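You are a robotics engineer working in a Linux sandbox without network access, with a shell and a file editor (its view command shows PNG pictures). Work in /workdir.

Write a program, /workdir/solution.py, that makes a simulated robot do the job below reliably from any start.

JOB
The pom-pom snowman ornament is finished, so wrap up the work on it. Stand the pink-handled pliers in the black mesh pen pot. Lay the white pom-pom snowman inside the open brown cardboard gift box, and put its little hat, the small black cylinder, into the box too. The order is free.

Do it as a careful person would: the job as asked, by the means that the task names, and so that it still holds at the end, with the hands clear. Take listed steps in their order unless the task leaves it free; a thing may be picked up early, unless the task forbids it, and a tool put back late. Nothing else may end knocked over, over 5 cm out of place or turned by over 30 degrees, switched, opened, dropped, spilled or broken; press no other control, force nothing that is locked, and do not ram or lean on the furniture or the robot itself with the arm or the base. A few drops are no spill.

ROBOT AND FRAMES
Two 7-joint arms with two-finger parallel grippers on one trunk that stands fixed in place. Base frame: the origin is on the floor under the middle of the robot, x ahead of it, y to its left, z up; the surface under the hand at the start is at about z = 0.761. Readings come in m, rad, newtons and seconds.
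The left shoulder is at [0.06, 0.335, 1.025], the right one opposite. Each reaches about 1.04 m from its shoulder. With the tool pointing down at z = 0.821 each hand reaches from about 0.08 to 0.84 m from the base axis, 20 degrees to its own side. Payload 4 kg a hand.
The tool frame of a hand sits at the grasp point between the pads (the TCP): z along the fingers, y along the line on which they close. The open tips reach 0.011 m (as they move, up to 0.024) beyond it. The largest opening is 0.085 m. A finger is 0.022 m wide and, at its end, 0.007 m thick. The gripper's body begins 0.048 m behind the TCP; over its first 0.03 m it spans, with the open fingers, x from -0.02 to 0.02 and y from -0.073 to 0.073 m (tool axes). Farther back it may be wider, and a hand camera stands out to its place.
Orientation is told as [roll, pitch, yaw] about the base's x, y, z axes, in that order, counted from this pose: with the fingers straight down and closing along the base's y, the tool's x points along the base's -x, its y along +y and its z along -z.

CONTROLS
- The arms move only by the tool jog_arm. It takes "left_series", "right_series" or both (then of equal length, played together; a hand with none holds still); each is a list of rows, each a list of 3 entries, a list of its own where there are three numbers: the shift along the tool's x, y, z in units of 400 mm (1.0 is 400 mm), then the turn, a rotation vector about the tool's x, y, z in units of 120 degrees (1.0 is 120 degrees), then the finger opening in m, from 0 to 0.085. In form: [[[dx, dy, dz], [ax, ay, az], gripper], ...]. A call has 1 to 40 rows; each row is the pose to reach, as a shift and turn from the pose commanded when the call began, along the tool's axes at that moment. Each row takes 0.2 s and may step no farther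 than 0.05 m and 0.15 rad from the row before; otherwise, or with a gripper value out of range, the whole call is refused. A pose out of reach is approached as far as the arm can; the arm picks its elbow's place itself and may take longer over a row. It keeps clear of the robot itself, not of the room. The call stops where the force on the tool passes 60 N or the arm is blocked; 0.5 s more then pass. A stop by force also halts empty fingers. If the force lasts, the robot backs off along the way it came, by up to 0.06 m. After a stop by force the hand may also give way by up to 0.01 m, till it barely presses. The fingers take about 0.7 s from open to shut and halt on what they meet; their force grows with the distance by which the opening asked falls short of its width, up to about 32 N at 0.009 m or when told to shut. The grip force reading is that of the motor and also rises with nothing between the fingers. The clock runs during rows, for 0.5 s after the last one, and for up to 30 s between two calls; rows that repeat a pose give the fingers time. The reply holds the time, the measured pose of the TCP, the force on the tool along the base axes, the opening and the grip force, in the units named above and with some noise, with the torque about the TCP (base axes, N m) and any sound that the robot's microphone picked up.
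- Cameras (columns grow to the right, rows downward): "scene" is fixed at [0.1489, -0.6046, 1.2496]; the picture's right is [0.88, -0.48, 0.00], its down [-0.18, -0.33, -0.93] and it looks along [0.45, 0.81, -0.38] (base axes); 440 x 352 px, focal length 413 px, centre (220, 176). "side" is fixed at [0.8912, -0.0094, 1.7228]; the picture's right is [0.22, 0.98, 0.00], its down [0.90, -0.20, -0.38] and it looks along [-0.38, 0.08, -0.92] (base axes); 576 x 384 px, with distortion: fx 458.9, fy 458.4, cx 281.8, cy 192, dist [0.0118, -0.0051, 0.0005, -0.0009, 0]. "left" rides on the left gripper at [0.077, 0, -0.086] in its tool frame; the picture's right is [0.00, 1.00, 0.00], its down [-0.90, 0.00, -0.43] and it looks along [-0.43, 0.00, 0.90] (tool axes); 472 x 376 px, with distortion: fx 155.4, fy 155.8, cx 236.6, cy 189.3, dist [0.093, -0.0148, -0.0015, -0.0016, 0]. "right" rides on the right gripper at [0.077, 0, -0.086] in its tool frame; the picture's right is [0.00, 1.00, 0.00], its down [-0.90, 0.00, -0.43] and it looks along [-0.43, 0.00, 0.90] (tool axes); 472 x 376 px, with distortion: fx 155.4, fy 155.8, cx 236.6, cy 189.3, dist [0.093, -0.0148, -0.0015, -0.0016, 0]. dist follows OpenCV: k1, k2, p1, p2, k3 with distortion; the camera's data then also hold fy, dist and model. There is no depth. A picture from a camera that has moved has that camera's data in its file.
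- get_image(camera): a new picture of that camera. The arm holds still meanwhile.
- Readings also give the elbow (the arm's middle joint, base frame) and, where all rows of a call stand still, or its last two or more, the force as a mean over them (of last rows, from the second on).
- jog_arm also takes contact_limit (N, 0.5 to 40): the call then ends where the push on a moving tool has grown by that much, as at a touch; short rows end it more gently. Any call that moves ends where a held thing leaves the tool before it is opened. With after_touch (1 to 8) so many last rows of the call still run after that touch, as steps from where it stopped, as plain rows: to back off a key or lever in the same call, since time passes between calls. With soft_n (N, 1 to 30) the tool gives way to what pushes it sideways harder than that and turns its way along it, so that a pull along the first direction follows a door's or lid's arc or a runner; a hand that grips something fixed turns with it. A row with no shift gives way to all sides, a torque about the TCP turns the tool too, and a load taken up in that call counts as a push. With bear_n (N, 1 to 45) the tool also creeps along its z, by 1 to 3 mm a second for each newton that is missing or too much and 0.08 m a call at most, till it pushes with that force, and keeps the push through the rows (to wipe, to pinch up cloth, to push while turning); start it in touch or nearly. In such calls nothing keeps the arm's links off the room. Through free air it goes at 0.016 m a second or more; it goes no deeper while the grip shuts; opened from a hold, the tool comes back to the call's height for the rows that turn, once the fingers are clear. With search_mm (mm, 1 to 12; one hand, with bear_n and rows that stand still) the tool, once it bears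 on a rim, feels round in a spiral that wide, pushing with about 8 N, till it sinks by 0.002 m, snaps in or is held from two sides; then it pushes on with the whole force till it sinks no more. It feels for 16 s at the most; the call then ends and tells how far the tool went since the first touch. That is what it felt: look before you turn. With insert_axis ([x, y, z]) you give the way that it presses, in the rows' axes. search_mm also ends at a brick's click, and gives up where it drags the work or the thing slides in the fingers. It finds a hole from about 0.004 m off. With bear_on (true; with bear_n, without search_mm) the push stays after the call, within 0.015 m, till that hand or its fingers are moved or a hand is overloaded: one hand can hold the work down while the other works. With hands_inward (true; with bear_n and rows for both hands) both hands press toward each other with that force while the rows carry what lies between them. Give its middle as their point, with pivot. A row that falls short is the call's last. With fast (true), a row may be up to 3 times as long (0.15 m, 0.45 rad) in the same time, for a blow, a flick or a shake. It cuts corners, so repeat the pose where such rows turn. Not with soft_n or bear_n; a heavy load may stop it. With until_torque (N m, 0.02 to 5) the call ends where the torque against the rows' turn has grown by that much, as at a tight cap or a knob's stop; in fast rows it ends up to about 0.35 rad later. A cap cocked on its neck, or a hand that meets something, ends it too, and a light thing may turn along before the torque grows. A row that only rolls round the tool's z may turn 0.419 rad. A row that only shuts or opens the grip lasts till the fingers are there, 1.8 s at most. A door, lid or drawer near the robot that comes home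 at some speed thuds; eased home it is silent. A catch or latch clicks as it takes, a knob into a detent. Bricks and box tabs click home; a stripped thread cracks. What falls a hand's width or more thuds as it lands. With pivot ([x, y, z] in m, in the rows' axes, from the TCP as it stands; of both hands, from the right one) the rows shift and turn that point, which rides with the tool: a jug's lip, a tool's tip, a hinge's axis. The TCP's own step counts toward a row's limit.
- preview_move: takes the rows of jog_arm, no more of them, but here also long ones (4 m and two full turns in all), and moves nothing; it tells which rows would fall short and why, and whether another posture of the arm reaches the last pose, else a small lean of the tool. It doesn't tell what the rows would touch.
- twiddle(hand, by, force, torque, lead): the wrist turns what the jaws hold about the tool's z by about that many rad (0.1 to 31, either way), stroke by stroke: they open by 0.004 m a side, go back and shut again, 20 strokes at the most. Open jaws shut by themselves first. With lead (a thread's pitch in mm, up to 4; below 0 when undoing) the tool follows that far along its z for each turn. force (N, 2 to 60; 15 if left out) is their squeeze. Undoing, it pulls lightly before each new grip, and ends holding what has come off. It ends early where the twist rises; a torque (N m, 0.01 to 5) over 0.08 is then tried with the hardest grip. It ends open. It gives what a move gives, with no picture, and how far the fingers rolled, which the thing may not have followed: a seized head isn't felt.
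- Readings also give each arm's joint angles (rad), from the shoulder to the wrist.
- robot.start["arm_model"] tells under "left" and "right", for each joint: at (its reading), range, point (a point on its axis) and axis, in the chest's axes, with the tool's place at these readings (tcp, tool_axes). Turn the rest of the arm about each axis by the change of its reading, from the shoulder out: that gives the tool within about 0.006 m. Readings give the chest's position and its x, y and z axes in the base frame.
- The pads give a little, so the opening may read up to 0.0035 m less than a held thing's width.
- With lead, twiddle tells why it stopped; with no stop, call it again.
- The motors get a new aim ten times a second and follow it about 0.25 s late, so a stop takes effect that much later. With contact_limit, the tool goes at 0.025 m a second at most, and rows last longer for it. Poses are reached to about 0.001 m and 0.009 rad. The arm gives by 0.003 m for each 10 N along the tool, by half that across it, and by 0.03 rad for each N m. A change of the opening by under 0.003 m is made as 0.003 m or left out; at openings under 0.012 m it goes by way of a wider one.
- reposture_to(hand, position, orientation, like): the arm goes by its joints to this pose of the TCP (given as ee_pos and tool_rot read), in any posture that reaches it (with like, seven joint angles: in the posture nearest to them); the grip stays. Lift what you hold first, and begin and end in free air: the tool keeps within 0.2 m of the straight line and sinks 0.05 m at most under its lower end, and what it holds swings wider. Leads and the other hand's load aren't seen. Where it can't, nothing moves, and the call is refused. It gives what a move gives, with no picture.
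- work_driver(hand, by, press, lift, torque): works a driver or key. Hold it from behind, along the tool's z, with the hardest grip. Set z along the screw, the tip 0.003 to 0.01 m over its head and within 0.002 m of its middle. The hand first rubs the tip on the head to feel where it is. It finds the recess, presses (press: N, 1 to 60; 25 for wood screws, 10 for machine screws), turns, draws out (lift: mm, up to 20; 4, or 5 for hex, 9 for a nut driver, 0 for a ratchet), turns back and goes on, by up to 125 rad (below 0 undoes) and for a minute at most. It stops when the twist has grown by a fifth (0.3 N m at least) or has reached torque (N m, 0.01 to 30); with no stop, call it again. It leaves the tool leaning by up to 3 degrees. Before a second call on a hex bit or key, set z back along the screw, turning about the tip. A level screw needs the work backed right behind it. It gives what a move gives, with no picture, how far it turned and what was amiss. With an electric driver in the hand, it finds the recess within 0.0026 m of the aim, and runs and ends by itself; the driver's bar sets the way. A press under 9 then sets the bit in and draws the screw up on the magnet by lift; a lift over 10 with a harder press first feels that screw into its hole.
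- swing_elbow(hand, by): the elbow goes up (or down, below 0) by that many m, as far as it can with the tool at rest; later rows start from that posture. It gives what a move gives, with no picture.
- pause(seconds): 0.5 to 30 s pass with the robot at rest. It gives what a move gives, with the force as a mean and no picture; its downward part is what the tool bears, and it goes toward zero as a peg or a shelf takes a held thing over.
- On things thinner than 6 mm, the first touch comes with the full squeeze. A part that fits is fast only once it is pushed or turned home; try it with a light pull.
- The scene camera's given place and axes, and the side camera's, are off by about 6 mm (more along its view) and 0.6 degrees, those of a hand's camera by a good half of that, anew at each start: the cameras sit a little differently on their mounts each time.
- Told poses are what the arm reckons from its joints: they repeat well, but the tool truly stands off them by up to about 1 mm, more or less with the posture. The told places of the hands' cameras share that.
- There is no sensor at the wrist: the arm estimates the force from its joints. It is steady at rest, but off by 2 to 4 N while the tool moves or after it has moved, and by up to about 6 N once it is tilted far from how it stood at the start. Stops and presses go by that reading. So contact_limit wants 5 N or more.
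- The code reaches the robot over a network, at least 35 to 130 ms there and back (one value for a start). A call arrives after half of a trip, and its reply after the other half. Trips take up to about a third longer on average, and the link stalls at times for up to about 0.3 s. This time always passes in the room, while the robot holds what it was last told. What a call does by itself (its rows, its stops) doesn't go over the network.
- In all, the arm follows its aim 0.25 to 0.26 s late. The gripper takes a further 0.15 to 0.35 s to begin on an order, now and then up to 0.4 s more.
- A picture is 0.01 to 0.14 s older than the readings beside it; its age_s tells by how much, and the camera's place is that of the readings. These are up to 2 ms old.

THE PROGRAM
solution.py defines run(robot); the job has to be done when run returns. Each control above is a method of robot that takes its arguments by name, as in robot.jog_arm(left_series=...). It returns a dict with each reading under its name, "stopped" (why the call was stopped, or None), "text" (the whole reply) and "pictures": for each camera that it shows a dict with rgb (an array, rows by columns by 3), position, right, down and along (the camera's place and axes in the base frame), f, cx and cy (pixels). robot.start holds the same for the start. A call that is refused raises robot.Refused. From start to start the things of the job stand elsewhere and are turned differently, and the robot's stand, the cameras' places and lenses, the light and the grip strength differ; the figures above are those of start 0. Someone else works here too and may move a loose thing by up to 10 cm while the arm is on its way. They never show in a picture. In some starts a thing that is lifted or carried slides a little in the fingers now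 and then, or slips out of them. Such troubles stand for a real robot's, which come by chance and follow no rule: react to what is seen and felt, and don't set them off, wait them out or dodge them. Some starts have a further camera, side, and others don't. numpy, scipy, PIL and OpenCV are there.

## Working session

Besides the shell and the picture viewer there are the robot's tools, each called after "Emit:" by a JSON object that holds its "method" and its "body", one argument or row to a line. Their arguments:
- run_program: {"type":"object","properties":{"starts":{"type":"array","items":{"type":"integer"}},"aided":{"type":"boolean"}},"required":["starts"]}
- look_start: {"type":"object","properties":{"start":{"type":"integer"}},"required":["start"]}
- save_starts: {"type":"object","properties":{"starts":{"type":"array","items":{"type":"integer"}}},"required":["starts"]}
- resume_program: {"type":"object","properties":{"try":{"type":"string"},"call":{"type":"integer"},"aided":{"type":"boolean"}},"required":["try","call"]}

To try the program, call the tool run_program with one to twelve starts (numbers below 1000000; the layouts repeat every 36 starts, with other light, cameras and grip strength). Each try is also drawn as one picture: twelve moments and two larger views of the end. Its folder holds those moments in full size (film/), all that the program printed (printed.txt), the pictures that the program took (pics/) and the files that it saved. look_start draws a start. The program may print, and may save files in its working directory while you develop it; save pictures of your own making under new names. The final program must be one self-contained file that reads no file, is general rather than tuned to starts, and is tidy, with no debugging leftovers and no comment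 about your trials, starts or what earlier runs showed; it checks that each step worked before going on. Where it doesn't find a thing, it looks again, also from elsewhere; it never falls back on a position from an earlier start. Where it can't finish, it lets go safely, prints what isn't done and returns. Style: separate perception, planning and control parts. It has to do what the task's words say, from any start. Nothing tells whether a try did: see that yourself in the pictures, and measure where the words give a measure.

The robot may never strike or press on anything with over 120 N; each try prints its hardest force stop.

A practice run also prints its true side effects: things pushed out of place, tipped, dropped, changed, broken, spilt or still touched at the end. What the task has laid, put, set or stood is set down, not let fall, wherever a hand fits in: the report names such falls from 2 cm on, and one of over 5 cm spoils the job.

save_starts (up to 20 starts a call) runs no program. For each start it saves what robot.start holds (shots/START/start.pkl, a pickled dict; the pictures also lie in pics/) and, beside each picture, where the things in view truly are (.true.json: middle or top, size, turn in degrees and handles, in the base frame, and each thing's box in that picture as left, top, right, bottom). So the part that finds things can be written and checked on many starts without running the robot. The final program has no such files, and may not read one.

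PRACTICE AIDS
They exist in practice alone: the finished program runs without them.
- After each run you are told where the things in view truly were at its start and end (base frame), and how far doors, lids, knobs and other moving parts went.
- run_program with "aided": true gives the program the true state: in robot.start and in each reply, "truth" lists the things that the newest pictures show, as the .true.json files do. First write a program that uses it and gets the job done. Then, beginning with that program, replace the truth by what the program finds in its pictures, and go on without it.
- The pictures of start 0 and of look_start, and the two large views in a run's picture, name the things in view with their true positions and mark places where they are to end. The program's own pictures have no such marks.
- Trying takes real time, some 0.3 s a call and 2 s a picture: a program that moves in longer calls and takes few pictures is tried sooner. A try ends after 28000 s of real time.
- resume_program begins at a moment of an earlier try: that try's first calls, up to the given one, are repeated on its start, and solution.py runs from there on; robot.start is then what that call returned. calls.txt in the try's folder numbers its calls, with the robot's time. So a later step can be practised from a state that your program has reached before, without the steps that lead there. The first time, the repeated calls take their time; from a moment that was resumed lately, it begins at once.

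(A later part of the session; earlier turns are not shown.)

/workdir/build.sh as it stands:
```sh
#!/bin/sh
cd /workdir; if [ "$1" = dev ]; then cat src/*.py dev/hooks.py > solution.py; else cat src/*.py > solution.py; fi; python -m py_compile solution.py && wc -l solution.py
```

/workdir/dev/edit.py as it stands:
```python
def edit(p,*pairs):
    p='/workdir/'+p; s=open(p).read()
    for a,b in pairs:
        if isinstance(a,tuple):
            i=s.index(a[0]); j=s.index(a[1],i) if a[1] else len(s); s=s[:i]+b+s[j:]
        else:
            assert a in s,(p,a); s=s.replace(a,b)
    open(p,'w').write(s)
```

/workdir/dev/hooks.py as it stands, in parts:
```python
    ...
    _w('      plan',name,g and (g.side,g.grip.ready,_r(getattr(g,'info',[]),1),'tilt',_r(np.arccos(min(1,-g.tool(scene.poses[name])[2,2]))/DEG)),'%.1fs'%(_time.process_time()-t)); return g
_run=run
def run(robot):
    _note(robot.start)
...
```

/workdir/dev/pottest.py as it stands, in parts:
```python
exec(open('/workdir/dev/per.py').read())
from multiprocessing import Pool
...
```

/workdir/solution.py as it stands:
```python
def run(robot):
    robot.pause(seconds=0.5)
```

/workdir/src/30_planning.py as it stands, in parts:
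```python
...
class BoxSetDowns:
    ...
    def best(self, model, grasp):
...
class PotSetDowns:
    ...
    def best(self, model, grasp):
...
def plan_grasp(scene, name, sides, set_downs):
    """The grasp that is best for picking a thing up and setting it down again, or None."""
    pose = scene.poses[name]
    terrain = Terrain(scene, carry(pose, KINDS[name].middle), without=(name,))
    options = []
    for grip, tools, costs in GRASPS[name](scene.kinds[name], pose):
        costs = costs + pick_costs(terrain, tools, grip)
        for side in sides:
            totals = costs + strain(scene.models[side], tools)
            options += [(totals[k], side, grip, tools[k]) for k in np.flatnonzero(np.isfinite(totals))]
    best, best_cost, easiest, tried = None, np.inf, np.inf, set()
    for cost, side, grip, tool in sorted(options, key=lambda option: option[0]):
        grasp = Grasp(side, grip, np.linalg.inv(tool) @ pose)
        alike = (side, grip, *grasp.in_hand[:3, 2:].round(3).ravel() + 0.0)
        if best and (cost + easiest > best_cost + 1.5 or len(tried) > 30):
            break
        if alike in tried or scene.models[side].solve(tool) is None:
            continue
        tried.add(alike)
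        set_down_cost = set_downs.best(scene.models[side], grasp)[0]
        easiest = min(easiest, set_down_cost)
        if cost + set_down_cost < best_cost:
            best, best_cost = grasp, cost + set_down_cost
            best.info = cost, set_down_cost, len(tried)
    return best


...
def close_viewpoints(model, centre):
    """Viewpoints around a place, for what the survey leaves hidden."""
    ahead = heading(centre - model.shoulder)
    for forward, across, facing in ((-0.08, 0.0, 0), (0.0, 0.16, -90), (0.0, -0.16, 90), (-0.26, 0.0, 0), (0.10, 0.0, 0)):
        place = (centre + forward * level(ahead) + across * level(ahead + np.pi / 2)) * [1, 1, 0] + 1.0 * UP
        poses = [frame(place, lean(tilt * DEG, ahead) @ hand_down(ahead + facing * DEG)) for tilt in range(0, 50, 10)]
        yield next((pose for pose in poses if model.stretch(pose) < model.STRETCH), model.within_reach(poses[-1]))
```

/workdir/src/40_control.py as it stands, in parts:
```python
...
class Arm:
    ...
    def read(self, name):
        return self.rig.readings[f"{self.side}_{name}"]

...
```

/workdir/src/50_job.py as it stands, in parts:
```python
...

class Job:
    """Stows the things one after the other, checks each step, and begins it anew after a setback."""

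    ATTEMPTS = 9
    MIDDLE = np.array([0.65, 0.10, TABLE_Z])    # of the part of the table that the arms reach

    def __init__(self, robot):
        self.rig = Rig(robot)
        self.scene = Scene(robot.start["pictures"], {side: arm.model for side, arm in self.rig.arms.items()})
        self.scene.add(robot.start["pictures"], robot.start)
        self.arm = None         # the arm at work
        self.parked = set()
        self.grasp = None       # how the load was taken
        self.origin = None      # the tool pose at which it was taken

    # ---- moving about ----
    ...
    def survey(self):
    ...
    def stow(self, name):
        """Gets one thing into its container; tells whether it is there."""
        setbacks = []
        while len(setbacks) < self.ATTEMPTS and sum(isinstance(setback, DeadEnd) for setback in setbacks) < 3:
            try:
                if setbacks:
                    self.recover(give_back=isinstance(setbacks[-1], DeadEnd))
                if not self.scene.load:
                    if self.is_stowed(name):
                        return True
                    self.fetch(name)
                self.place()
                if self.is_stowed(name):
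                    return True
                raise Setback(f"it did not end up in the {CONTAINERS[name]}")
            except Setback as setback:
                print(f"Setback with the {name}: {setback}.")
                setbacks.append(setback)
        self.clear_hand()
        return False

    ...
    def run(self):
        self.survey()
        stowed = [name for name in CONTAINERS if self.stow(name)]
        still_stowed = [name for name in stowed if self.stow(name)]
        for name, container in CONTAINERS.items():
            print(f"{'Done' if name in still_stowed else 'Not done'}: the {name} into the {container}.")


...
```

```bash
cd /workdir && cat > /tmp/e.py <<'EOF'
import sys; sys.path.insert(0,'/workdir/dev')
from edit import edit
edit('src/30_planning.py',("            best.info = cost, set_down_cost, len(tried)\n",""),
 ("""    for forward, across, facing in ((-0.08, 0.0, 0), (0.0, 0.16, -90), (0.0, -0.16, 90), (-0.26, 0.0, 0), (0.10, 0.0, 0)):
""","""    for forward, across, facing in ((-0.08, 0, 0), (0, 0.16, -90), (0, -0.16, 90), (-0.26, 0, 0), (0.10, 0, 0)):
"""))
edit('src/50_job.py',("""f"the {name} is no longer where it was\"""","""f"the cameras show the {name} out of place\""""))
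EOF
python /tmp/e.py; awk 'length>120{print FILENAME": "FNR": "length}' src/*.py; ./build.sh; python -m pyflakes solution.py 2>&1 | head; python - <<'EOF'
import ast,re,collections
s=open('/workdir/solution.py').read()
t=ast.parse(s)
names=collections.Counter(re.findall(r'[A-Za-z_][A-Za-z_0-9]*',s))
defs=set()
for n in ast.walk(t):
    if isinstance(n,(ast.FunctionDef,ast.ClassDef)): defs.add(n.name)
    if isinstance(n,ast.Name) and isinstance(n.ctx,ast.Store): defs.add(n.id)
    if isinstance(n,ast.Attribute) and isinstance(n.ctx,ast.Store): defs.add(n.attr)
    if isinstance(n,ast.arg): defs.add(n.arg)
print([d for d in defs if names[d]<2])
EOF
cat dev/brief.py
```

```text
1804 solution.py
python3.13: No module named pyflakes
[]
import sys,re,glob
for d in sorted(glob.glob('/workdir/runs/%s*'%sys.argv[1]),key=lambda d:int(d.split('start')[1])):
    L=open(d+'/calls.log').read().replace(', ',',').split('\n'); out=[]; mer={}; plans=[]; hold=[]
    for i,l in enumerate(L):
        m=re.search(r'load (\w+) seen (\w+) merit (\S+) slid (\d+)',l)
        if m:
            mer.setdefault(m[1],[]).append((float(m[3]),int(m[4])))
            if m[2]=='False' or int(m[4])>12: out.append(l.strip())
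        elif 'UNCONF' in l or 'NOT FOUND' in l: out.append(re.search(r'look \d+',next(x for x in L[i::-1] if 'look' in x))[0]+' '+l.strip())
        elif 'stopped' in l or 'sound' in l or 'heard' in l or 'short' in l: out.append(re.sub(r'q \[.*?\] ','',l)[:190])
        elif l.strip().startswith('plan'): plans.append(re.sub(r"[(')]|tilt|plan | \S+s$",'',l.strip()))
        elif 'search' in l:
            m=re.search(r"search (\w+) .*\(\[(.*?)\].*true \[(.*?)\]",l)
            e=max(abs(int(a)-int(b)) for a,b in zip(m[2].split(','),m[3].split(',')))
            if e>16 and not (m[1]=='pliers' and e<28): out.append(l.strip())
    print('==',d.split('/')[-1],' '.join('%s %.2f-%.2f s%d'%(k[:3],min(v)[0],max(v)[0],max(x[1] for x in v)) for k,v in mer.items()),'|',' ; '.join(plans[1::2]) if len(sys.argv)>2 else '')
    for o in out[:14]: print('   ',o)
    if len(out)>14: print('    ...',len(out))
```

```bash
cd /workdir && cat > /tmp/e.py <<'EOF'
import sys; sys.path.insert(0,'/workdir/dev')
from edit import edit
edit('src/50_job.py',
("""class Job:
""","""SETBACKS = (Setback, ValueError, LookupError, cv2.error)    # an odd picture can upset the numerics, too


class Job:
"""),
("""            except Setback as setback:
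                print(f"Setback with""","""            except SETBACKS as setback:
                print(f"Setback with"""),
("""            except Setback as setback:
                print(f"Setback while clearing""","""            except SETBACKS as setback:
                print(f"Setback while clearing"""),
("""        self.arm = None         # the arm at work
""","""        self.arm = self.rig.arms["left"]    # the arm at work
"""),
("""        self.grasp = None       # how the load was taken
        self.origin = None      # the tool pose at which it was taken
""","""        self.grasp = None                   # how the load was taken
        self.origin = None                  # the tool pose at which it was taken
"""),
("""        self.survey()
        stowed =""","""        try:
            self.survey()
        except SETBACKS as setback:
            print(f"Setback while surveying the table: {setback}.")
        stowed ="""))
edit('dev/hooks.py',("_run=run\n","_run=run; SETBACKS=Setback\n"))
EOF
python /tmp/e.py; ./build.sh dev; python -c "print([108+k for k in (0,1,5,13,14,18,34,35,2,3,4,6)])"
```

```text
1864 solution.py
[108, 109, 113, 121, 122, 126, 142, 143, 110, 111, 112, 114]
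```

Emit:
{"method": "run_program", "body": {
  "starts": [108,109,113,121,122,126,142,143,110,111,112,114],
  "aided": true
}}

```text
start 108: the program ran to its end; ended at 146 s after 113 calls; force stops 0; side effects: none; picture: runs/018_start108/film.png
truly, at the start (base frame, m): cutting pliers middle [0.525, 0.028, 0.766], turned -154.0 degrees; pen pot middle [0.819, 0.206, 0.81], turned 174.0 degrees; pom-pom snowman middle [0.635, -0.128, 0.784]; gift box top [0.69, -0.01, 0.765], turned 0.0 degrees; toy hat crown middle [0.489, -0.158, 0.772], turned -150.0 degrees; gift box middle [0.69, -0.01, 0.796], turned 0.0 degrees; checked ribbon middle [0.507, 0.197, 0.766], its own corners [[0.498, 0.223, 0.763], [0.475, 0.145, 0.761], [0.476, 0.145, 0.77], [0.498, 0.223, 0.772]], 36% lying open; ribbon spool middle [0.514, 0.2, 0.767], turned -24.0 degrees; pliers handle middle [0.515, 0.047, 0.766], turned to -0.0 degrees (shut 0.0, open 38.0); pipe cleaner middle [0.579, 0.205, 0.763]; grey second winding arch middle [0.563, 0.287, 0.769], turned to 0.0 degrees (shut 0.0, open 120.0); pom-pom maker middle [0.569, 0.3, 0.771], turned -15.0 degrees; pipe cleaner middle [0.626, 0.1, 0.763]; grey first winding arch middle [0.574, 0.312, 0.769], turned to -0.0 degrees (shut 0.0, open 120.0); glue gun middle [0.656, -0.208, 0.81], turned 48.0 degrees; brown second winding arch middle [0.576, 0.343, 0.769], turned to -0.0 degrees (shut 0.0, open 120.0)
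truly, at the end (base frame, m): cutting pliers middle [0.834, 0.192, 0.843], turned 165.0 degrees; pen pot middle [0.819, 0.206, 0.81], turned 174.0 degrees; pom-pom snowman middle [0.679, -0.012, 0.79]; gift box top [0.69, -0.01, 0.765], turned 0.0 degrees; toy hat crown middle [0.703, 0.017, 0.776], turned 65.0 degrees; gift box middle [0.69, -0.01, 0.796], turned 0.0 degrees; pliers handle middle [0.84, 0.213, 0.841], turned to 0.0 degrees (shut 0.0, open 38.0); pipe cleaner middle [0.579, 0.205, 0.763]; pipe cleaner middle [0.626, 0.1, 0.763]; pom-pom maker middle [0.569, 0.3, 0.771], turned -15.0 degrees; grey second winding arch middle [0.563, 0.287, 0.769], turned to 0.0 degrees (shut 0.0, open 120.0); brown first winding arch middle [0.608, 0.35, 0.769], turned to 0.0 degrees (shut 0.0, open 120.0); grey first winding arch middle [0.574, 0.312, 0.769], turned to -0.0 degrees (shut 0.0, open 120.0); pom-pom maker middle [0.592, 0.347, 0.771], turned -70.0 degrees; brown second winding arch middle [0.576, 0.343, 0.769], turned to -0.0 degrees (shut 0.0, open 120.0); yarn end middle [0.813, 0.048, 0.776]
truly, parts that move: pliers handle turns from 0 (shut) to 38 (open) degrees: -0 at the start, -0 to -0 on the way, 0 at the end; grey second winding arch turns from 0 (shut) to 120 (open) degrees: 0 at the start, 0 to 0 on the way, 0 at the end; grey first winding arch turns from 0 (shut) to 120 (open) degrees: -0 at the start, -0 to -0 on the way, -0 at the end; brown second winding arch turns from 0 (shut) to 120 (open) degrees: -0 at the start, -0 to -0 on the way, -0 at the end; brown first winding arch turns from 0 (shut) to 120 (open) degrees: 0 at the start, 0 to 0 on the way, 0 at the end; wire stand turns from 0 (shut) to 100 (open) degrees: -0 at the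 start, -0 to -0 on the way, -0 at the end; heat switch slides from 0 (shut) to 5 (open) mm: -0 at the start, -0 to -0 on the way, -0 at the end; glue gun trigger turns from 0 (shut) to 16 (open) degrees: -0 at the start, -0 to -0 on the way, -0 at the end
Done: the hat into the box.
Done: the snowman into the box.
Done: the pliers into the pot.
t 146 looks 38 cpu 31

start 109: the program ran to its end; ended at 164 s after 131 calls; force stops 0; side effects: none; picture: runs/018_start109/film.png
truly, at the start (base frame, m): cutting pliers middle [0.709, 0.069, 0.772], turned 104.0 degrees; pen pot middle [0.827, 0.229, 0.81], turned -123.0 degrees; pom-pom snowman middle [0.685, -0.178, 0.784]; gift box top [0.747, -0.073, 0.765], turned 179.0 degrees; toy hat crown middle [0.587, -0.232, 0.772], turned 117.0 degrees; gift box middle [0.747, -0.073, 0.796], turned 179.0 degrees; checked ribbon middle [0.557, 0.147, 0.766], its own corners [[0.548, 0.173, 0.763], [0.525, 0.095, 0.761], [0.526, 0.095, 0.77], [0.548, 0.173, 0.772]], 36% lying open; ribbon spool middle [0.564, 0.15, 0.767], turned -24.0 degrees; grey second winding arch middle [0.613, 0.237, 0.769], turned to 0.0 degrees (shut 0.0, open 120.0); pom-pom maker middle [0.619, 0.25, 0.771], turned -15.0 degrees; pipe cleaner middle [0.629, 0.155, 0.764]; grey first winding arch middle [0.624, 0.262, 0.769], turned to -0.0 degrees (shut 0.0, open 120.0); brown second winding arch middle [0.626, 0.293, 0.769], turned to -0.0 degrees (shut 0.0, open 120.0); pom-pom maker middle [0.642, 0.297, 0.771], turned -70.0 degrees; brown first winding arch middle [0.658, 0.3, 0.769], turned to 0.0 degrees (shut 0.0, open 120.0)
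truly, at the end (base frame, m): cutting pliers middle [0.836, 0.219, 0.844], turned -133.0 degrees; pen pot middle [0.827, 0.229, 0.81], turned -123.0 degrees; pom-pom snowman middle [0.727, -0.074, 0.798]; gift box top [0.744, -0.072, 0.765], turned 178.0 degrees; toy hat crown middle [0.765, -0.069, 0.776], turned -54.0 degrees; gift box middle [0.744, -0.072, 0.796], turned 178.0 degrees; pliers handle middle [0.84, 0.242, 0.839], turned to 2.8 degrees (shut 0.0, open 38.0); brown first winding arch middle [0.658, 0.3, 0.769], turned to 0.0 degrees (shut 0.0, open 120.0); pom-pom maker middle [0.642, 0.297, 0.771], turned -70.0 degrees; grey first winding arch middle [0.624, 0.262, 0.769], turned to -0.0 degrees (shut 0.0, open 120.0); pom-pom maker middle [0.619, 0.25, 0.771], turned -15.0 degrees; brown second winding arch middle [0.626, 0.293, 0.769], turned to -0.0 degrees (shut 0.0, open 120.0); grey second winding arch middle [0.613, 0.237, 0.769], turned to 0.0 degrees (shut 0.0, open 120.0); pipe cleaner middle [0.629, 0.155, 0.763]; ribbon spool middle [0.564, 0.15, 0.767], turned -24.0 degrees; pipe cleaner middle [0.669, 0.062, 0.763]
truly, parts that move: grey second winding arch turns from 0 (shut) to 120 (open) degrees: 0 at the start, 0 to 0 on the way, 0 at the end; grey first winding arch turns from 0 (shut) to 120 (open) degrees: -0 at the start, -0 to -0 on the way, -0 at the end; brown second winding arch turns from 0 (shut) to 120 (open) degrees: -0 at the start, -0 to -0 on the way, -0 at the end; brown first winding arch turns from 0 (shut) to 120 (open) degrees: 0 at the start, 0 to 0 on the way, 0 at the end; pliers handle turns from 0 (shut) to 38 (open) degrees: 0.2 at the start, -0 to 2.9 on the way, 2.8 at the end; wire stand turns from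 0 (shut) to 100 (open) degrees: -0 at the start, -0 to -0 on the way, -0 at the end; heat switch slides from 0 (shut) to 5 (open) mm: -0 at the start, -0 to -0 on the way, -0 at the end; glue gun trigger turns from 0 (shut) to 16 (open) degrees: -0 at the start, -0 to -0 on the way, -0 at the end
Setback with the pliers: the left hand did not get through (stopped in row 6 (left hand): the held thing left the tool; the commanded pose is now the measured one).
Setback with the pliers: the left hand did not get through (stopped in row 7 (left hand): the arm was blocked; the commanded pose is now the measured one).
Done: the hat into the box.
Done: the snowman into the box.
Done: the pliers into the pot.
t 164 looks 43 cpu 33

start 113: the program ran to its end; ended at 145 s after 112 calls; force stops 0; side effects: none; picture: runs/018_start113/film.png
truly, at the start (base frame, m): cutting pliers middle [0.643, 0.099, 0.766], turned -23.0 degrees; pen pot middle [0.951, 0.064, 0.81], turned 23.0 degrees; pom-pom snowman middle [0.606, -0.151, 0.784]; gift box top [0.728, -0.106, 0.765], turned -45.0 degrees; toy hat crown middle [0.632, -0.049, 0.773], turned 50.0 degrees; gift box middle [0.728, -0.106, 0.796], turned -45.0 degrees; glue gun middle [0.564, -0.223, 0.81], turned 3.0 degrees; glue gun trigger middle [0.55, -0.223, 0.791], turned to -0.0 degrees (shut 0.0, open 16.0); pliers handle middle [0.636, 0.079, 0.766], turned to -0.0 degrees (shut 0.0, open 38.0); checked ribbon middle [0.745, 0.17, 0.766], its own corners [[0.757, 0.194, 0.763], [0.686, 0.156, 0.761], [0.686, 0.155, 0.77], [0.757, 0.194, 0.772]], 36% lying open; ribbon spool middle [0.753, 0.167, 0.767], turned -69.0 degrees; drip tile middle [0.643, -0.23, 0.763], turned -87.0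 degrees
truly, at the end (base frame, m): cutting pliers middle [0.971, 0.063, 0.842], turned -146.0 degrees; pen pot middle [0.951, 0.064, 0.81], turned 23.0 degrees; pom-pom snowman middle [0.721, -0.11, 0.789]; gift box top [0.729, -0.105, 0.765], turned -45.0 degrees; toy hat crown middle [0.743, -0.081, 0.776], turned -33.0 degrees; gift box middle [0.729, -0.105, 0.796], turned -45.0 degrees; pliers handle middle [0.961, 0.082, 0.84], turned to -0.0 degrees (shut 0.0, open 38.0); pipe cleaner middle [0.761, 0.017, 0.763]; pipe cleaner middle [0.802, 0.124, 0.763]; grey second winding arch middle [0.849, 0.194, 0.769], turned to 0.0 degrees (shut 0.0, open 120.0); pom-pom maker middle [0.862, 0.199, 0.771], turned -60.0 degrees; ribbon spool middle [0.753, 0.167, 0.767], turned -69.0 degrees; yarn end middle [0.857, -0.152, 0.776]; grey first winding arch middle [0.874, 0.204, 0.769], turned to -0.0 degrees (shut 0.0, open 120.0); checked ribbon middle [0.745, 0.17, 0.766], its own corners [[0.757, 0.194, 0.763], [0.686, 0.156, 0.761], [0.686, 0.155, 0.77], [0.757, 0.194, 0.772]], 36% lying open; brown first winding arch middle [0.925, 0.207, 0.769], turned to 0.0 degrees (shut 0.0, open 120.0)
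truly, parts that move: glue gun trigger turns from 0 (shut) to 16 (open) degrees: -0 at the start, -0 to -0 on the way, -0 at the end; pliers handle turns from 0 (shut) to 38 (open) degrees: -0 at the start, -0 to -0 on the way, -0 at the end; grey second winding arch turns from 0 (shut) to 120 (open) degrees: 0 at the start, 0 to 0 on the way, 0 at the end; grey first winding arch turns from 0 (shut) to 120 (open) degrees: -0 at the start, -0 to -0 on the way, -0 at the end; brown second winding arch turns from 0 (shut) to 120 (open) degrees: -0 at the start, -0 to -0 on the way, -0 at the end; wire stand turns from 0 (shut) to 100 (open) degrees: -0 at the start, -0 to -0 on the way, -0 at the end; heat switch slides from 0 (shut) to 5 (open) mm: -0 at the start, -0 to -0 on the way, -0 at the end; brown first winding arch turns from 0 (shut) to 120 (open) degrees: 0 at the start, 0 to 0 on the way, 0 at the end
Done: the hat into the box.
Done: the snowman into the box.
Done: the pliers into the pot.
t 145 looks 38 cpu 33

start 121: the program ran to its end; ended at 149 s after 122 calls; force stops 0; side effects: none; picture: runs/018_start121/film.png
truly, at the start (base frame, m): cutting pliers middle [0.399, 0.563, 0.766], turned 127.0 degrees; pen pot middle [0.668, 0.77, 0.81], turned -87.0 degrees; pom-pom snowman middle [0.535, 0.372, 0.784]; gift box top [0.607, 0.467, 0.765], turned -4.0 degrees; toy hat crown middle [0.464, 0.458, 0.772], turned 93.0 degrees; gift box middle [0.607, 0.467, 0.796], turned -4.0 degrees; pliers handle middle [0.415, 0.578, 0.766], turned to -0.0 degrees (shut 0.0, open 38.0); glue gun middle [0.556, 0.292, 0.81], turned 48.0 degrees; checked ribbon middle [0.407, 0.697, 0.766], its own corners [[0.398, 0.723,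 0.763], [0.375, 0.645, 0.761], [0.376, 0.645, 0.77], [0.398, 0.723, 0.772]], 36% lying open; ribbon spool middle [0.414, 0.7, 0.767], turned -24.0 degrees; pipe cleaner middle [0.526, 0.6, 0.763]; pipe cleaner middle [0.479, 0.705, 0.763]
truly, at the end (base frame, m): cutting pliers middle [0.689, 0.775, 0.843], turned -128.0 degrees; pen pot middle [0.668, 0.77, 0.81], turned -87.0 degrees; pom-pom snowman middle [0.613, 0.466, 0.79]; gift box top [0.606, 0.465, 0.765], turned -4.0 degrees; toy hat crown middle [0.585, 0.439, 0.776], turned -48.0 degrees; gift box middle [0.606, 0.465, 0.796], turned -4.0 degrees; pliers handle middle [0.674, 0.791, 0.841], turned to 0.0 degrees (shut 0.0, open 38.0); pipe cleaner middle [0.479, 0.705, 0.763]; pipe cleaner middle [0.526, 0.6, 0.763]; grey second winding arch middle [0.464, 0.787, 0.769], turned to 0.0 degrees (shut 0.0, open 120.0); pom-pom maker middle [0.469, 0.8, 0.771], turned -15.0 degrees; grey first winding arch middle [0.474, 0.812, 0.769], turned to -0.0 degrees (shut 0.0, open 120.0); brown first winding arch middle [0.508, 0.85, 0.769], turned to 0.0 degrees (shut 0.0, open 120.0); pom-pom maker middle [0.492, 0.847, 0.771], turned -70.0 degrees; ribbon spool middle [0.414, 0.7, 0.767], turned -24.0 degrees; brown second winding arch middle [0.476, 0.843, 0.769], turned to -0.0 degrees (shut 0.0, open 120.0)
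truly, parts that move: pliers handle turns from 0 (shut) to 38 (open) degrees: -0 at the start, -0 to -0 on the way, 0 at the end; grey second winding arch turns from 0 (shut) to 120 (open) degrees: 0 at the start, 0 to 0 on the way, 0 at the end; grey first winding arch turns from 0 (shut) to 120 (open) degrees: -0 at the start, -0 to -0 on the way, -0 at the end; wire stand turns from 0 (shut) to 100 (open) degrees: -0 at the start, -0 to -0 on the way, -0 at the end; glue gun trigger turns from 0 (shut) to 16 (open) degrees: -0 at the start, -0 to -0 on the way, -0 at the end; heat switch slides from 0 (shut) to 5 (open) mm: -0 at the start, -0 to -0 on the way, -0 at the end; brown first winding arch turns from 0 (shut) to 120 (open) degrees: 0 at the start, 0 to 0 on the way, 0 at the end; brown second winding arch turns from 0 (shut) to 120 (open) degrees: -0 at the start, -0 to -0 on the way, -0 at the end
Setback with the pliers: the left hand did not get through (stopped in row 4 (left hand): the held thing left the tool; the commanded pose is now the measured one).
Done: the hat into the box.
Done: the snowman into the box.
Done: the pliers into the pot.
t 148 looks 41 cpu 37

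start 122: the program ran to its end; ended at 155 s after 114 calls; force stops 0; side effects: none; picture: runs/018_start122/film.png
truly, at the start (base frame, m): cutting pliers middle [0.733, 0.067, 0.767], turned -5.0 degrees; pen pot middle [0.814, 0.214, 0.81], turned -150.0 degrees; pom-pom snowman middle [0.685, -0.178, 0.784]; gift box top [0.724, -0.073, 0.766], turned 30.0 degrees; toy hat crown middle [0.56, -0.155, 0.772], turned -44.0 degrees; gift box middle [0.724, -0.074, 0.797], turned 30.0 degrees; checked ribbon middle [0.557, 0.147, 0.766], its own corners [[0.548, 0.173, 0.763], [0.525, 0.095, 0.761], [0.526, 0.095, 0.77], [0.548, 0.173, 0.772]], 37% lying open; ribbon spool middle [0.564, 0.15, 0.767], turned -24.0 degrees; glue gun middle [0.706, -0.258, 0.81], turned 48.0 degrees; glue gun trigger middle [0.696, -0.269, 0.791], turned to -0.0 degrees (shut 0.0, open 16.0); pipe cleaner middle [0.627, 0.158, 0.769]; grey second winding arch middle [0.613, 0.237, 0.769], turned to 0.0 degrees (shut 0.0, open 120.0); pom-pom maker middle [0.619, 0.25, 0.771], turned -15.0 degrees; grey first winding arch middle [0.624, 0.262, 0.769], turned to -0.0 degrees (shut 0.0, open 120.0); brown second winding arch middle [0.626, 0.293, 0.769], turned to -0.0 degrees (shut 0.0, open 120.0); wire stand middle [0.73, -0.232, 0.767], turned to -0.0 degrees (shut 0.0, open 100.0)
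truly, at the end (base frame, m): cutting pliers middle [0.834, 0.207, 0.843], turned -154.0 degrees; pen pot middle [0.814, 0.214, 0.81], turned -150.0 degrees; pom-pom snowman middle [0.73, -0.083, 0.795]; gift box top [0.724, -0.072, 0.766], turned 30.0 degrees; toy hat crown middle [0.727, -0.043, 0.777], turned -145.0 degrees; gift box middle [0.724, -0.072, 0.797], turned 30.0 degrees; pliers handle middle [0.83, 0.228, 0.84], turned to 0.0 degrees (shut 0.0, open 38.0); brown first winding arch middle [0.658, 0.3, 0.769], turned to 0.0 degrees (shut 0.0, open 120.0); pom-pom maker middle [0.619, 0.25, 0.771], turned -15.0 degrees; grey first winding arch middle [0.624, 0.262, 0.769], turned to -0.0 degrees (shut 0.0, open 120.0); pom-pom maker middle [0.642, 0.297, 0.771], turned -70.0 degrees; grey second winding arch middle [0.613, 0.237, 0.769], turned to 0.0 degrees (shut 0.0, open 120.0); brown second winding arch middle [0.626, 0.293, 0.769], turned to -0.0 degrees (shut 0.0, open 120.0); pipe cleaner middle [0.627, 0.158, 0.769]; ribbon spool middle [0.564, 0.15, 0.767], turned -24.0 degrees; checked ribbon middle [0.557, 0.147, 0.766], its own corners [[0.548, 0.173, 0.763], [0.525, 0.095, 0.761], [0.526, 0.095, 0.77], [0.548, 0.173, 0.772]], 37% lying open
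truly, parts that move: glue gun trigger turns from 0 (shut) to 16 (open) degrees: -0 at the start, -0 to -0 on the way, -0 at the end; grey second winding arch turns from 0 (shut) to 120 (open) degrees: 0 at the start, 0 to 0 on the way, 0 at the end; grey first winding arch turns from 0 (shut) to 120 (open) degrees: -0 at the start, -0 to -0 on the way, -0 at the end; brown second winding arch turns from 0 (shut) to 120 (open) degrees: -0 at the start, -0 to -0 on the way, -0 at the end; wire stand turns from 0 (shut) to 100 (open) degrees: -0 at the start, -0 to -0 on the way, -0 at the end; brown first winding arch turns from 0 (shut) to 120 (open) degrees: 0 at the start, 0 to 0 on the way, 0 at the end; pliers handle turns from 0 (shut) to 38 (open) degrees: 0.1 at the start, -0 to 0.1 on the way, 0 at the end; heat switch slides from 0 (shut) to 5 (open) mm: -0 at the start, -0 to -0 on the way, -0 at the end
Done: the hat into the box.
Done: the snowman into the box.
Done: the pliers into the pot.
t 154 looks 38 cpu 32

start 126: the program ran to its end; ended at 153 s after 115 calls; force stops 0; side effects: none; picture: runs/018_start126/film.png
truly, at the start (base frame, m): cutting pliers middle [0.775, 0.248, 0.766], turned -140.0 degrees; pen pot middle [0.998, -0.049, 0.81], turned 96.0 degrees; pom-pom snowman middle [0.642, -0.186, 0.784]; gift box top [0.732, -0.147, 0.766], turned 154.0 degrees; toy hat crown middle [0.53, -0.079, 0.772], turned -112.0 degrees; gift box middle [0.732, -0.147, 0.797], turned 154.0 degrees; glue gun middle [0.6, -0.258, 0.81], turned 3.0 degrees
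truly, at the end (base frame, m): cutting pliers middle [0.988, -0.057, 0.834], turned -8.0 degrees; pen pot middle [0.997, -0.049, 0.81], turned 96.0 degrees; pom-pom snowman middle [0.748, -0.159, 0.796]; gift box top [0.739, -0.15, 0.765], turned 156.0 degrees; toy hat crown middle [0.765, -0.132, 0.776], turned 129.0 degrees; gift box middle [0.739, -0.15, 0.796], turned 156.0 degrees; pliers handle middle [0.992, -0.036, 0.833], turned to 0.0 degrees (shut 0.0, open 38.0); pipe cleaner middle [0.797, -0.018, 0.763]; pipe cleaner middle [0.837, 0.089, 0.763]; grey second winding arch middle [0.884, 0.159, 0.769], turned to 0.0 degrees (shut 0.0, open 120.0); yarn end middle [0.892, -0.187, 0.776]; pom-pom maker middle [0.897, 0.164, 0.771], turned -60.0 degrees; ribbon spool middle [0.788, 0.132, 0.767], turned -69.0 degrees; grey first winding arch middle [0.909, 0.168, 0.769], turned to -0.0 degrees (shut 0.0, open 120.0); checked ribbon middle [0.78, 0.135, 0.766], its own corners [[0.793, 0.159, 0.763], [0.721, 0.12, 0.761], [0.722, 0.12, 0.77], [0.793, 0.159, 0.772]], 36% lying open; brown first winding arch middle [0.96, 0.171, 0.769], turned to 0.0 degrees (shut 0.0, open 120.0)
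truly, parts that move: pliers handle turns from 0 (shut) to 38 (open) degrees: 0 at the start, 0 to 0 on the way, 0 at the end; grey second winding arch turns from 0 (shut) to 120 (open) degrees: 0 at the start, 0 to 0 on the way, 0 at the end; glue gun trigger turns from 0 (shut) to 16 (open) degrees: -0 at the start, -0 to -0 on the way, -0 at the end; heat switch slides from 0 (shut) to 5 (open) mm: -0 at the start, -0 to -0 on the way, -0 at the end; wire stand turns from 0 (shut) to 100 (open) degrees: -0 at the start, -0 to -0 on the way, -0 at the end; grey first winding arch turns from 0 (shut) to 120 (open) degrees: -0 at the start, -0 to -0 on the way, -0 at the end; brown second winding arch turns from 0 (shut) to 120 (open) degrees: -0 at the start, -0 to -0 on the way, -0 at the end; clothes peg leg turns from 0 (shut) to 13 (open) degrees: -0 at the start, -0 to -0 on the way, -0 at the end
Done: the hat into the box.
Done: the snowman into the box.
Done: the pliers into the pot.
t 153 looks 38 cpu 30

start 142: the program ran to its end; ended at 227 s after 180 calls; force stops 0; side effects: none; picture: runs/018_start142/film.png
truly, at the start (base frame, m): cutting pliers middle [0.776, 0.227, 0.766], turned -176.0 degrees; pen pot middle [0.776, 0.143, 0.81], turned 2.0 degrees; pom-pom snowman middle [0.685, -0.178, 0.784]; gift box top [0.727, -0.08, 0.765], turned 175.0 degrees; toy hat crown middle [0.517, -0.162, 0.772], turned 61.0 degrees; gift box middle [0.727, -0.08, 0.796], turned 175.0 degrees; checked ribbon middle [0.557, 0.147, 0.766], its own corners [[0.548, 0.173, 0.763], [0.525, 0.095, 0.761], [0.526, 0.095, 0.77], [0.548, 0.173, 0.772]], 36% lying open; ribbon spool middle [0.564, 0.15, 0.767], turned -24.0 degrees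; glue gun middle [0.706, -0.258, 0.81], turned 48.0 degrees; grey second winding arch middle [0.613, 0.237, 0.769], turned to 0.0 degrees (shut 0.0, open 120.0); glue gun trigger middle [0.696, -0.269, 0.791], turned to -0.0 degrees (shut 0.0, open 16.0); pipe cleaner middle [0.629, 0.155, 0.763]; pom-pom maker middle [0.619, 0.25, 0.771], turned -15.0 degrees; grey first winding arch middle [0.624, 0.262, 0.769], turned to -0.0 degrees (shut 0.0, open 120.0); brown second winding arch middle [0.626, 0.293, 0.769], turned to -0.0 degrees (shut 0.0, open 120.0); pom-pom maker middle [0.642, 0.297, 0.771], turned -70.0 degrees
truly, at the end (base frame, m): cutting pliers middle [0.784, 0.137, 0.835], turned -121.0 degrees; pen pot middle [0.771, 0.138, 0.81], turned -4.0 degrees; pom-pom snowman middle [0.732, -0.083, 0.789]; gift box top [0.727, -0.08, 0.765], turned 175.0 degrees; toy hat crown middle [0.744, -0.057, 0.776], turned -31.0 degrees; gift box middle [0.727, -0.08, 0.796], turned 175.0 degrees; pliers handle middle [0.766, 0.149, 0.833], turned to -0.0 degrees (shut 0.0, open 38.0); pipe cleaner middle [0.684, 0.051, 0.763]; pipe cleaner middle [0.629, 0.155, 0.763]; yarn end middle [0.863, -0.002, 0.776]; yarn ball middle [0.921, -0.029, 0.806], turned -70.0 degrees; pom-pom maker middle [0.619, 0.25, 0.771], turned -15.0 degrees; grey second winding arch middle [0.613, 0.237, 0.769], turned to 0.0 degrees (shut 0.0, open 120.0); grey first winding arch middle [0.624, 0.262, 0.769], turned to -0.0 degrees (shut 0.0, open 120.0); brown first winding arch middle [0.658, 0.3, 0.769], turned to 0.0 degrees (shut 0.0, open 120.0); pom-pom maker middle [0.642, 0.297, 0.771], turned -70.0 degrees
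truly, parts that move: grey second winding arch turns from 0 (shut) to 120 (open) degrees: 0 at the start, 0 to 0 on the way, 0 at the end; glue gun trigger turns from 0 (shut) to 16 (open) degrees: -0 at the start, -0 to -0 on the way, -0 at the end; grey first winding arch turns from 0 (shut) to 120 (open) degrees: -0 at the start, -0 to -0 on the way, -0 at the end; brown second winding arch turns from 0 (shut) to 120 (open) degrees: -0 at the start, -0 to -0 on the way, -0 at the end; brown first winding arch turns from 0 (shut) to 120 (open) degrees: 0 at the start, 0 to 0 on the way, 0 at the end; wire stand turns from 0 (shut) to 100 (open) degrees: -0 at the start, -0 to -0 on the way, -0 at the end; heat switch slides from 0 (shut) to 5 (open) mm: -0 at the start, -0 to -0 on the way, -0 at the end; pliers handle turns from 0 (shut) to 38 (open) degrees: -0 at the start, -0 to 1.6 on the way, -0 at the end
Setback with the pliers: the left hand did not get through (stopped in row 7 (left hand): the held thing left the tool; the commanded pose is now the measured one).
Setback with the pliers: the left hand did not get through (stopped in row 7 (left hand): the held thing left the tool; the commanded pose is now the measured one).
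Setback with the pliers: the pliers met something in the pot.
Setback with the pliers: the pliers met something in the pot.
Setback with the pliers: the pliers met something in the pot.
Done: the hat into the box.
Done: the snowman into the box.
Done: the pliers into the pot.
t 227 looks 57 cpu 44

start 143: the program ran to its end; ended at 133 s after 105 calls; force stops 0; side effects: none; picture: runs/018_start143/film.png
truly, at the start (base frame, m): cutting pliers middle [0.385, 0.55, 0.768], turned -122.0 degrees; pen pot middle [0.656, 0.779, 0.81], turned -162.0 degrees; pom-pom snowman middle [0.485, 0.372, 0.784]; gift box top [0.557, 0.491, 0.765], turned -162.0 degrees; toy hat crown middle [0.356, 0.32, 0.772], turned 122.0 degrees; gift box middle [0.557, 0.491, 0.796], turned -162.0 degrees; pliers handle middle [0.366, 0.56, 0.768], turned to 0.1 degrees (shut 0.0, open 38.0); pipe cleaner middle [0.476, 0.601, 0.763]; checked ribbon middle [0.357, 0.697, 0.766], its own corners [[0.348, 0.723, 0.763], [0.325, 0.645, 0.761], [0.326, 0.645, 0.77], [0.348, 0.723, 0.772]], 36% lying open; ribbon spool middle [0.364, 0.7, 0.767], turned -24.0 degrees; pipe cleaner middle [0.429, 0.705, 0.763]; grey second winding arch middle [0.414, 0.787, 0.769], turned to 0.0 degrees (shut 0.0, open 120.0); glue gun middle [0.506, 0.292, 0.81], turned 48.0 degrees; pom-pom maker middle [0.419, 0.8, 0.771], turned -15.0 degrees; grey first winding arch middle [0.424, 0.812, 0.769], turned to -0.0 degrees (shut 0.0, open 120.0); glue gun trigger middle [0.497, 0.281, 0.791], turned to -0.0 degrees (shut 0.0, open 16.0)
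truly, at the end (base frame, m): cutting pliers middle [0.648, 0.762, 0.841], turned 28.0 degrees; pen pot middle [0.656, 0.779, 0.81], turned -162.0 degrees; pom-pom snowman middle [0.566, 0.496, 0.798]; gift box top [0.557, 0.491, 0.765], turned -162.0 degrees; toy hat crown middle [0.523, 0.508, 0.776], turned -15.0 degrees; gift box middle [0.557, 0.491, 0.796], turned -162.0 degrees; pliers handle middle [0.637, 0.78, 0.839], turned to -0.0 degrees (shut 0.0, open 38.0); pipe cleaner middle [0.429, 0.705, 0.763]; pipe cleaner middle [0.476, 0.601, 0.763]; pom-pom maker middle [0.419, 0.8, 0.771], turned -15.0 degrees; grey second winding arch middle [0.414, 0.787, 0.769], turned to 0.0 degrees (shut 0.0, open 120.0); brown first winding arch middle [0.458, 0.85, 0.769], turned to 0.0 degrees (shut 0.0, open 120.0); grey first winding arch middle [0.424, 0.812, 0.769], turned to -0.0 degrees (shut 0.0, open 120.0); pom-pom maker middle [0.442, 0.847, 0.771], turned -70.0 degrees; brown second winding arch middle [0.426, 0.843, 0.769], turned to -0.0 degrees (shut 0.0, open 120.0); ribbon spool middle [0.364, 0.7, 0.767], turned -24.0 degrees
truly, parts that move: pliers handle turns from 0 (shut) to 38 (open) degrees: 0.1 at the start, -0 to 0.1 on the way, -0 at the end; grey second winding arch turns from 0 (shut) to 120 (open) degrees: 0 at the start, 0 to 0 on the way, 0 at the end; grey first winding arch turns from 0 (shut) to 120 (open) degrees: -0 at the start, -0 to -0 on the way, -0 at the end; glue gun trigger turns from 0 (shut) to 16 (open) degrees: -0 at the start, -0 to -0 on the way, -0 at the end; brown second winding arch turns from 0 (shut) to 120 (open) degrees: -0 at the start, -0 to -0 on the way, -0 at the end; wire stand turns from 0 (shut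) to 100 (open) degrees: -0 at the start, -0 to -0 on the way, -0 at the end; heat switch slides from 0 (shut) to 5 (open) mm: -0 at the start, -0 to -0 on the way, -0 at the end; brown first winding arch turns from 0 (shut) to 120 (open) degrees: 0 at the start, 0 to 0 on the way, 0 at the end
Done: the hat into the box.
Done: the snowman into the box.
Done: the pliers into the pot.
t 132 looks 36 cpu 29

start 110: the program ran to its end; ended at 166 s after 126 calls; force stops 0; side effects: none; picture: runs/018_start110/film.png
truly, at the start (base frame, m): cutting pliers middle [0.552, 0.017, 0.766], turned 78.0 degrees; pen pot middle [0.951, 0.045, 0.81], turned 66.0 degrees; pom-pom snowman middle [0.606, -0.151, 0.784]; gift box top [0.728, -0.106, 0.765], turned -45.0 degrees; toy hat crown middle [0.467, -0.093, 0.772], turned -74.0 degrees; gift box middle [0.728, -0.106, 0.796], turned -45.0 degrees; glue gun middle [0.564, -0.222, 0.81], turned 3.0 degrees; pliers handle middle [0.573, 0.014, 0.766], turned to -0.0 degrees (shut 0.0, open 38.0); glue gun trigger middle [0.55, -0.223, 0.791], turned to -0.0 degrees (shut 0.0, open 16.0)
truly, at the end (base frame, m): cutting pliers middle [0.972, 0.042, 0.842], turned -151.0 degrees; pen pot middle [0.951, 0.045, 0.81], turned 66.0 degrees; pom-pom snowman middle [0.728, -0.112, 0.789]; gift box top [0.728, -0.106, 0.765], turned -45.0 degrees; toy hat crown middle [0.757, -0.105, 0.776], turned -51.0 degrees; gift box middle [0.728, -0.106, 0.796], turned -45.0 degrees; pliers handle middle [0.963, 0.062, 0.84], turned to 0.0 degrees (shut 0.0, open 38.0); pipe cleaner middle [0.761, 0.017, 0.763]; pipe cleaner middle [0.802, 0.125, 0.763]; yarn end middle [0.857, -0.152, 0.776]; grey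 second winding arch middle [0.849, 0.194, 0.769], turned to 0.0 degrees (shut 0.0, open 120.0); pom-pom maker middle [0.862, 0.199, 0.771], turned -60.0 degrees; ribbon spool middle [0.753, 0.167, 0.767], turned -69.0 degrees; grey first winding arch middle [0.874, 0.204, 0.769], turned to -0.0 degrees (shut 0.0, open 120.0); checked ribbon middle [0.745, 0.17, 0.766], its own corners [[0.757, 0.194, 0.763], [0.686, 0.156, 0.761], [0.686, 0.156, 0.77], [0.757, 0.194, 0.772]], 36% lying open; yarn ball middle [0.878, -0.212, 0.806], turned -115.0 degrees
truly, parts that move: pliers handle turns from 0 (shut) to 38 (open) degrees: -0 at the start, -0 to 4 on the way, 0 at the end; glue gun trigger turns from 0 (shut) to 16 (open) degrees: -0 at the start, -0 to -0 on the way, -0 at the end; grey second winding arch turns from 0 (shut) to 120 (open) degrees: 0 at the start, 0 to 0 on the way, 0 at the end; grey first winding arch turns from 0 (shut) to 120 (open) degrees: -0 at the start, -0 to -0 on the way, -0 at the end; brown second winding arch turns from 0 (shut) to 120 (open) degrees: -0 at the start, -0 to -0 on the way, -0 at the end; heat switch slides from 0 (shut) to 5 (open) mm: -0 at the start, -0 to -0 on the way, -0 at the end; wire stand turns from 0 (shut) to 100 (open) degrees: -0 at the start, -0 to -0 on the way, -0 at the end; brown first winding arch turns from 0 (shut) to 120 (open) degrees: 0 at the start, 0 to 0 on the way, 0 at the end
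Setback with the pliers: the hand met something on its way down to the pliers.
Done: the hat into the box.
Done: the snowman into the box.
Done: the pliers into the pot.
t 165 looks 42 cpu 38

start 111: the program did not end by itself; ended at 152 s after 107 calls; force stops 0; side effects: none; picture: runs/018_start111/film.png
truly, at the start (base frame, m): cutting pliers middle [0.503, 0.083, 0.766], turned 165.0 degrees; pen pot middle [0.773, 0.26, 0.81], turned -16.0 degrees; pom-pom snowman middle [0.635, -0.128, 0.784]; gift box top [0.482, -0.051, 0.765], turned 128.0 degrees; toy hat crown middle [0.446, -0.244, 0.772], turned 123.0 degrees; gift box middle [0.482, -0.051, 0.796], turned 128.0 degrees; checked ribbon middle [0.507, 0.197, 0.766], its own corners [[0.498, 0.223, 0.763], [0.475, 0.145, 0.761], [0.476, 0.145, 0.77], [0.498, 0.223, 0.772]], 36% lying open; pliers handle middle [0.508, 0.104, 0.766], turned to -0.0 degrees (shut 0.0, open 38.0); ribbon spool middle [0.514, 0.2, 0.767], turned -24.0 degrees; pipe cleaner middle [0.579, 0.205, 0.763]; grey second winding arch middle [0.563, 0.287, 0.769], turned to 0.0 degrees (shut 0.0, open 120.0); pom-pom maker middle [0.569, 0.3, 0.771], turned -15.0 degrees; pipe cleaner middle [0.626, 0.1, 0.763]; grey first winding arch middle [0.574, 0.312, 0.769], turned to -0.0 degrees (shut 0.0, open 120.0); brown second winding arch middle [0.576, 0.343, 0.769], turned to -0.0 degrees (shut 0.0, open 120.0); pom-pom maker middle [0.592, 0.347, 0.771], turned -70.0 degrees
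truly, at the end (base frame, m): cutting pliers middle [0.504, 0.09, 0.767], turned 168.0 degrees; pen pot middle [0.773, 0.26, 0.81], turned -16.0 degrees; pom-pom snowman middle [0.483, -0.046, 0.789]; gift box top [0.482, -0.051, 0.765], turned 128.0 degrees; toy hat crown middle [0.468, -0.076, 0.776], turned 47.0 degrees; gift box middle [0.482, -0.051, 0.796], turned 128.0 degrees; pliers handle middle [0.508, 0.112, 0.769], turned to 0.4 degrees (shut 0.0, open 38.0); pipe cleaner middle [0.626, 0.097, 0.763]; ribbon spool middle [0.514, 0.2, 0.767], turned -24.0 degrees; checked ribbon middle [0.507, 0.197, 0.766], its own corners [[0.498, 0.223, 0.763], [0.475, 0.145, 0.761], [0.476, 0.145, 0.77], [0.498, 0.223, 0.772]], 36% lying open; pipe cleaner middle [0.579, 0.205, 0.763]; grey second winding arch middle [0.563, 0.287, 0.769], turned to 0.0 degrees (shut 0.0, open 120.0); pom-pom maker middle [0.569, 0.3, 0.771], turned -15.0 degrees; grey first winding arch middle [0.574, 0.312, 0.769], turned to -0.0 degrees (shut 0.0, open 120.0); brown second winding arch middle [0.576, 0.343, 0.769], turned to -0.0 degrees (shut 0.0, open 120.0); pom-pom maker middle [0.592, 0.347, 0.771], turned -70.0 degrees
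truly, parts that move: pliers handle turns from 0 (shut) to 38 (open) degrees: -0 at the start, -0 to 0.4 on the way, 0.4 at the end; grey second winding arch turns from 0 (shut) to 120 (open) degrees: 0 at the start, 0 to 0 on the way, 0 at the end; grey first winding arch turns from 0 (shut) to 120 (open) degrees: -0 at the start, -0 to -0 on the way, -0 at the end; brown second winding arch turns from 0 (shut) to 120 (open) degrees: -0 at the start, -0 to -0 on the way, -0 at the end; glue gun trigger turns from 0 (shut) to 16 (open) degrees: -0 at the start, -0 to -0 on the way, -0 at the end; wire stand turns from 0 (shut) to 100 (open) degrees: -0 at the start, -0 to -0 on the way, -0 at the end; heat switch slides from 0 (shut) to 5 (open) mm: -0 at the start, -0 to -0 on the way, -0 at the end
Setback with the hat: the cameras show the hat out of place.
Setback with the pliers: the left hand did not get through (stopped in row 4 (left hand): the held thing left the tool; the commanded pose is now the measured one).

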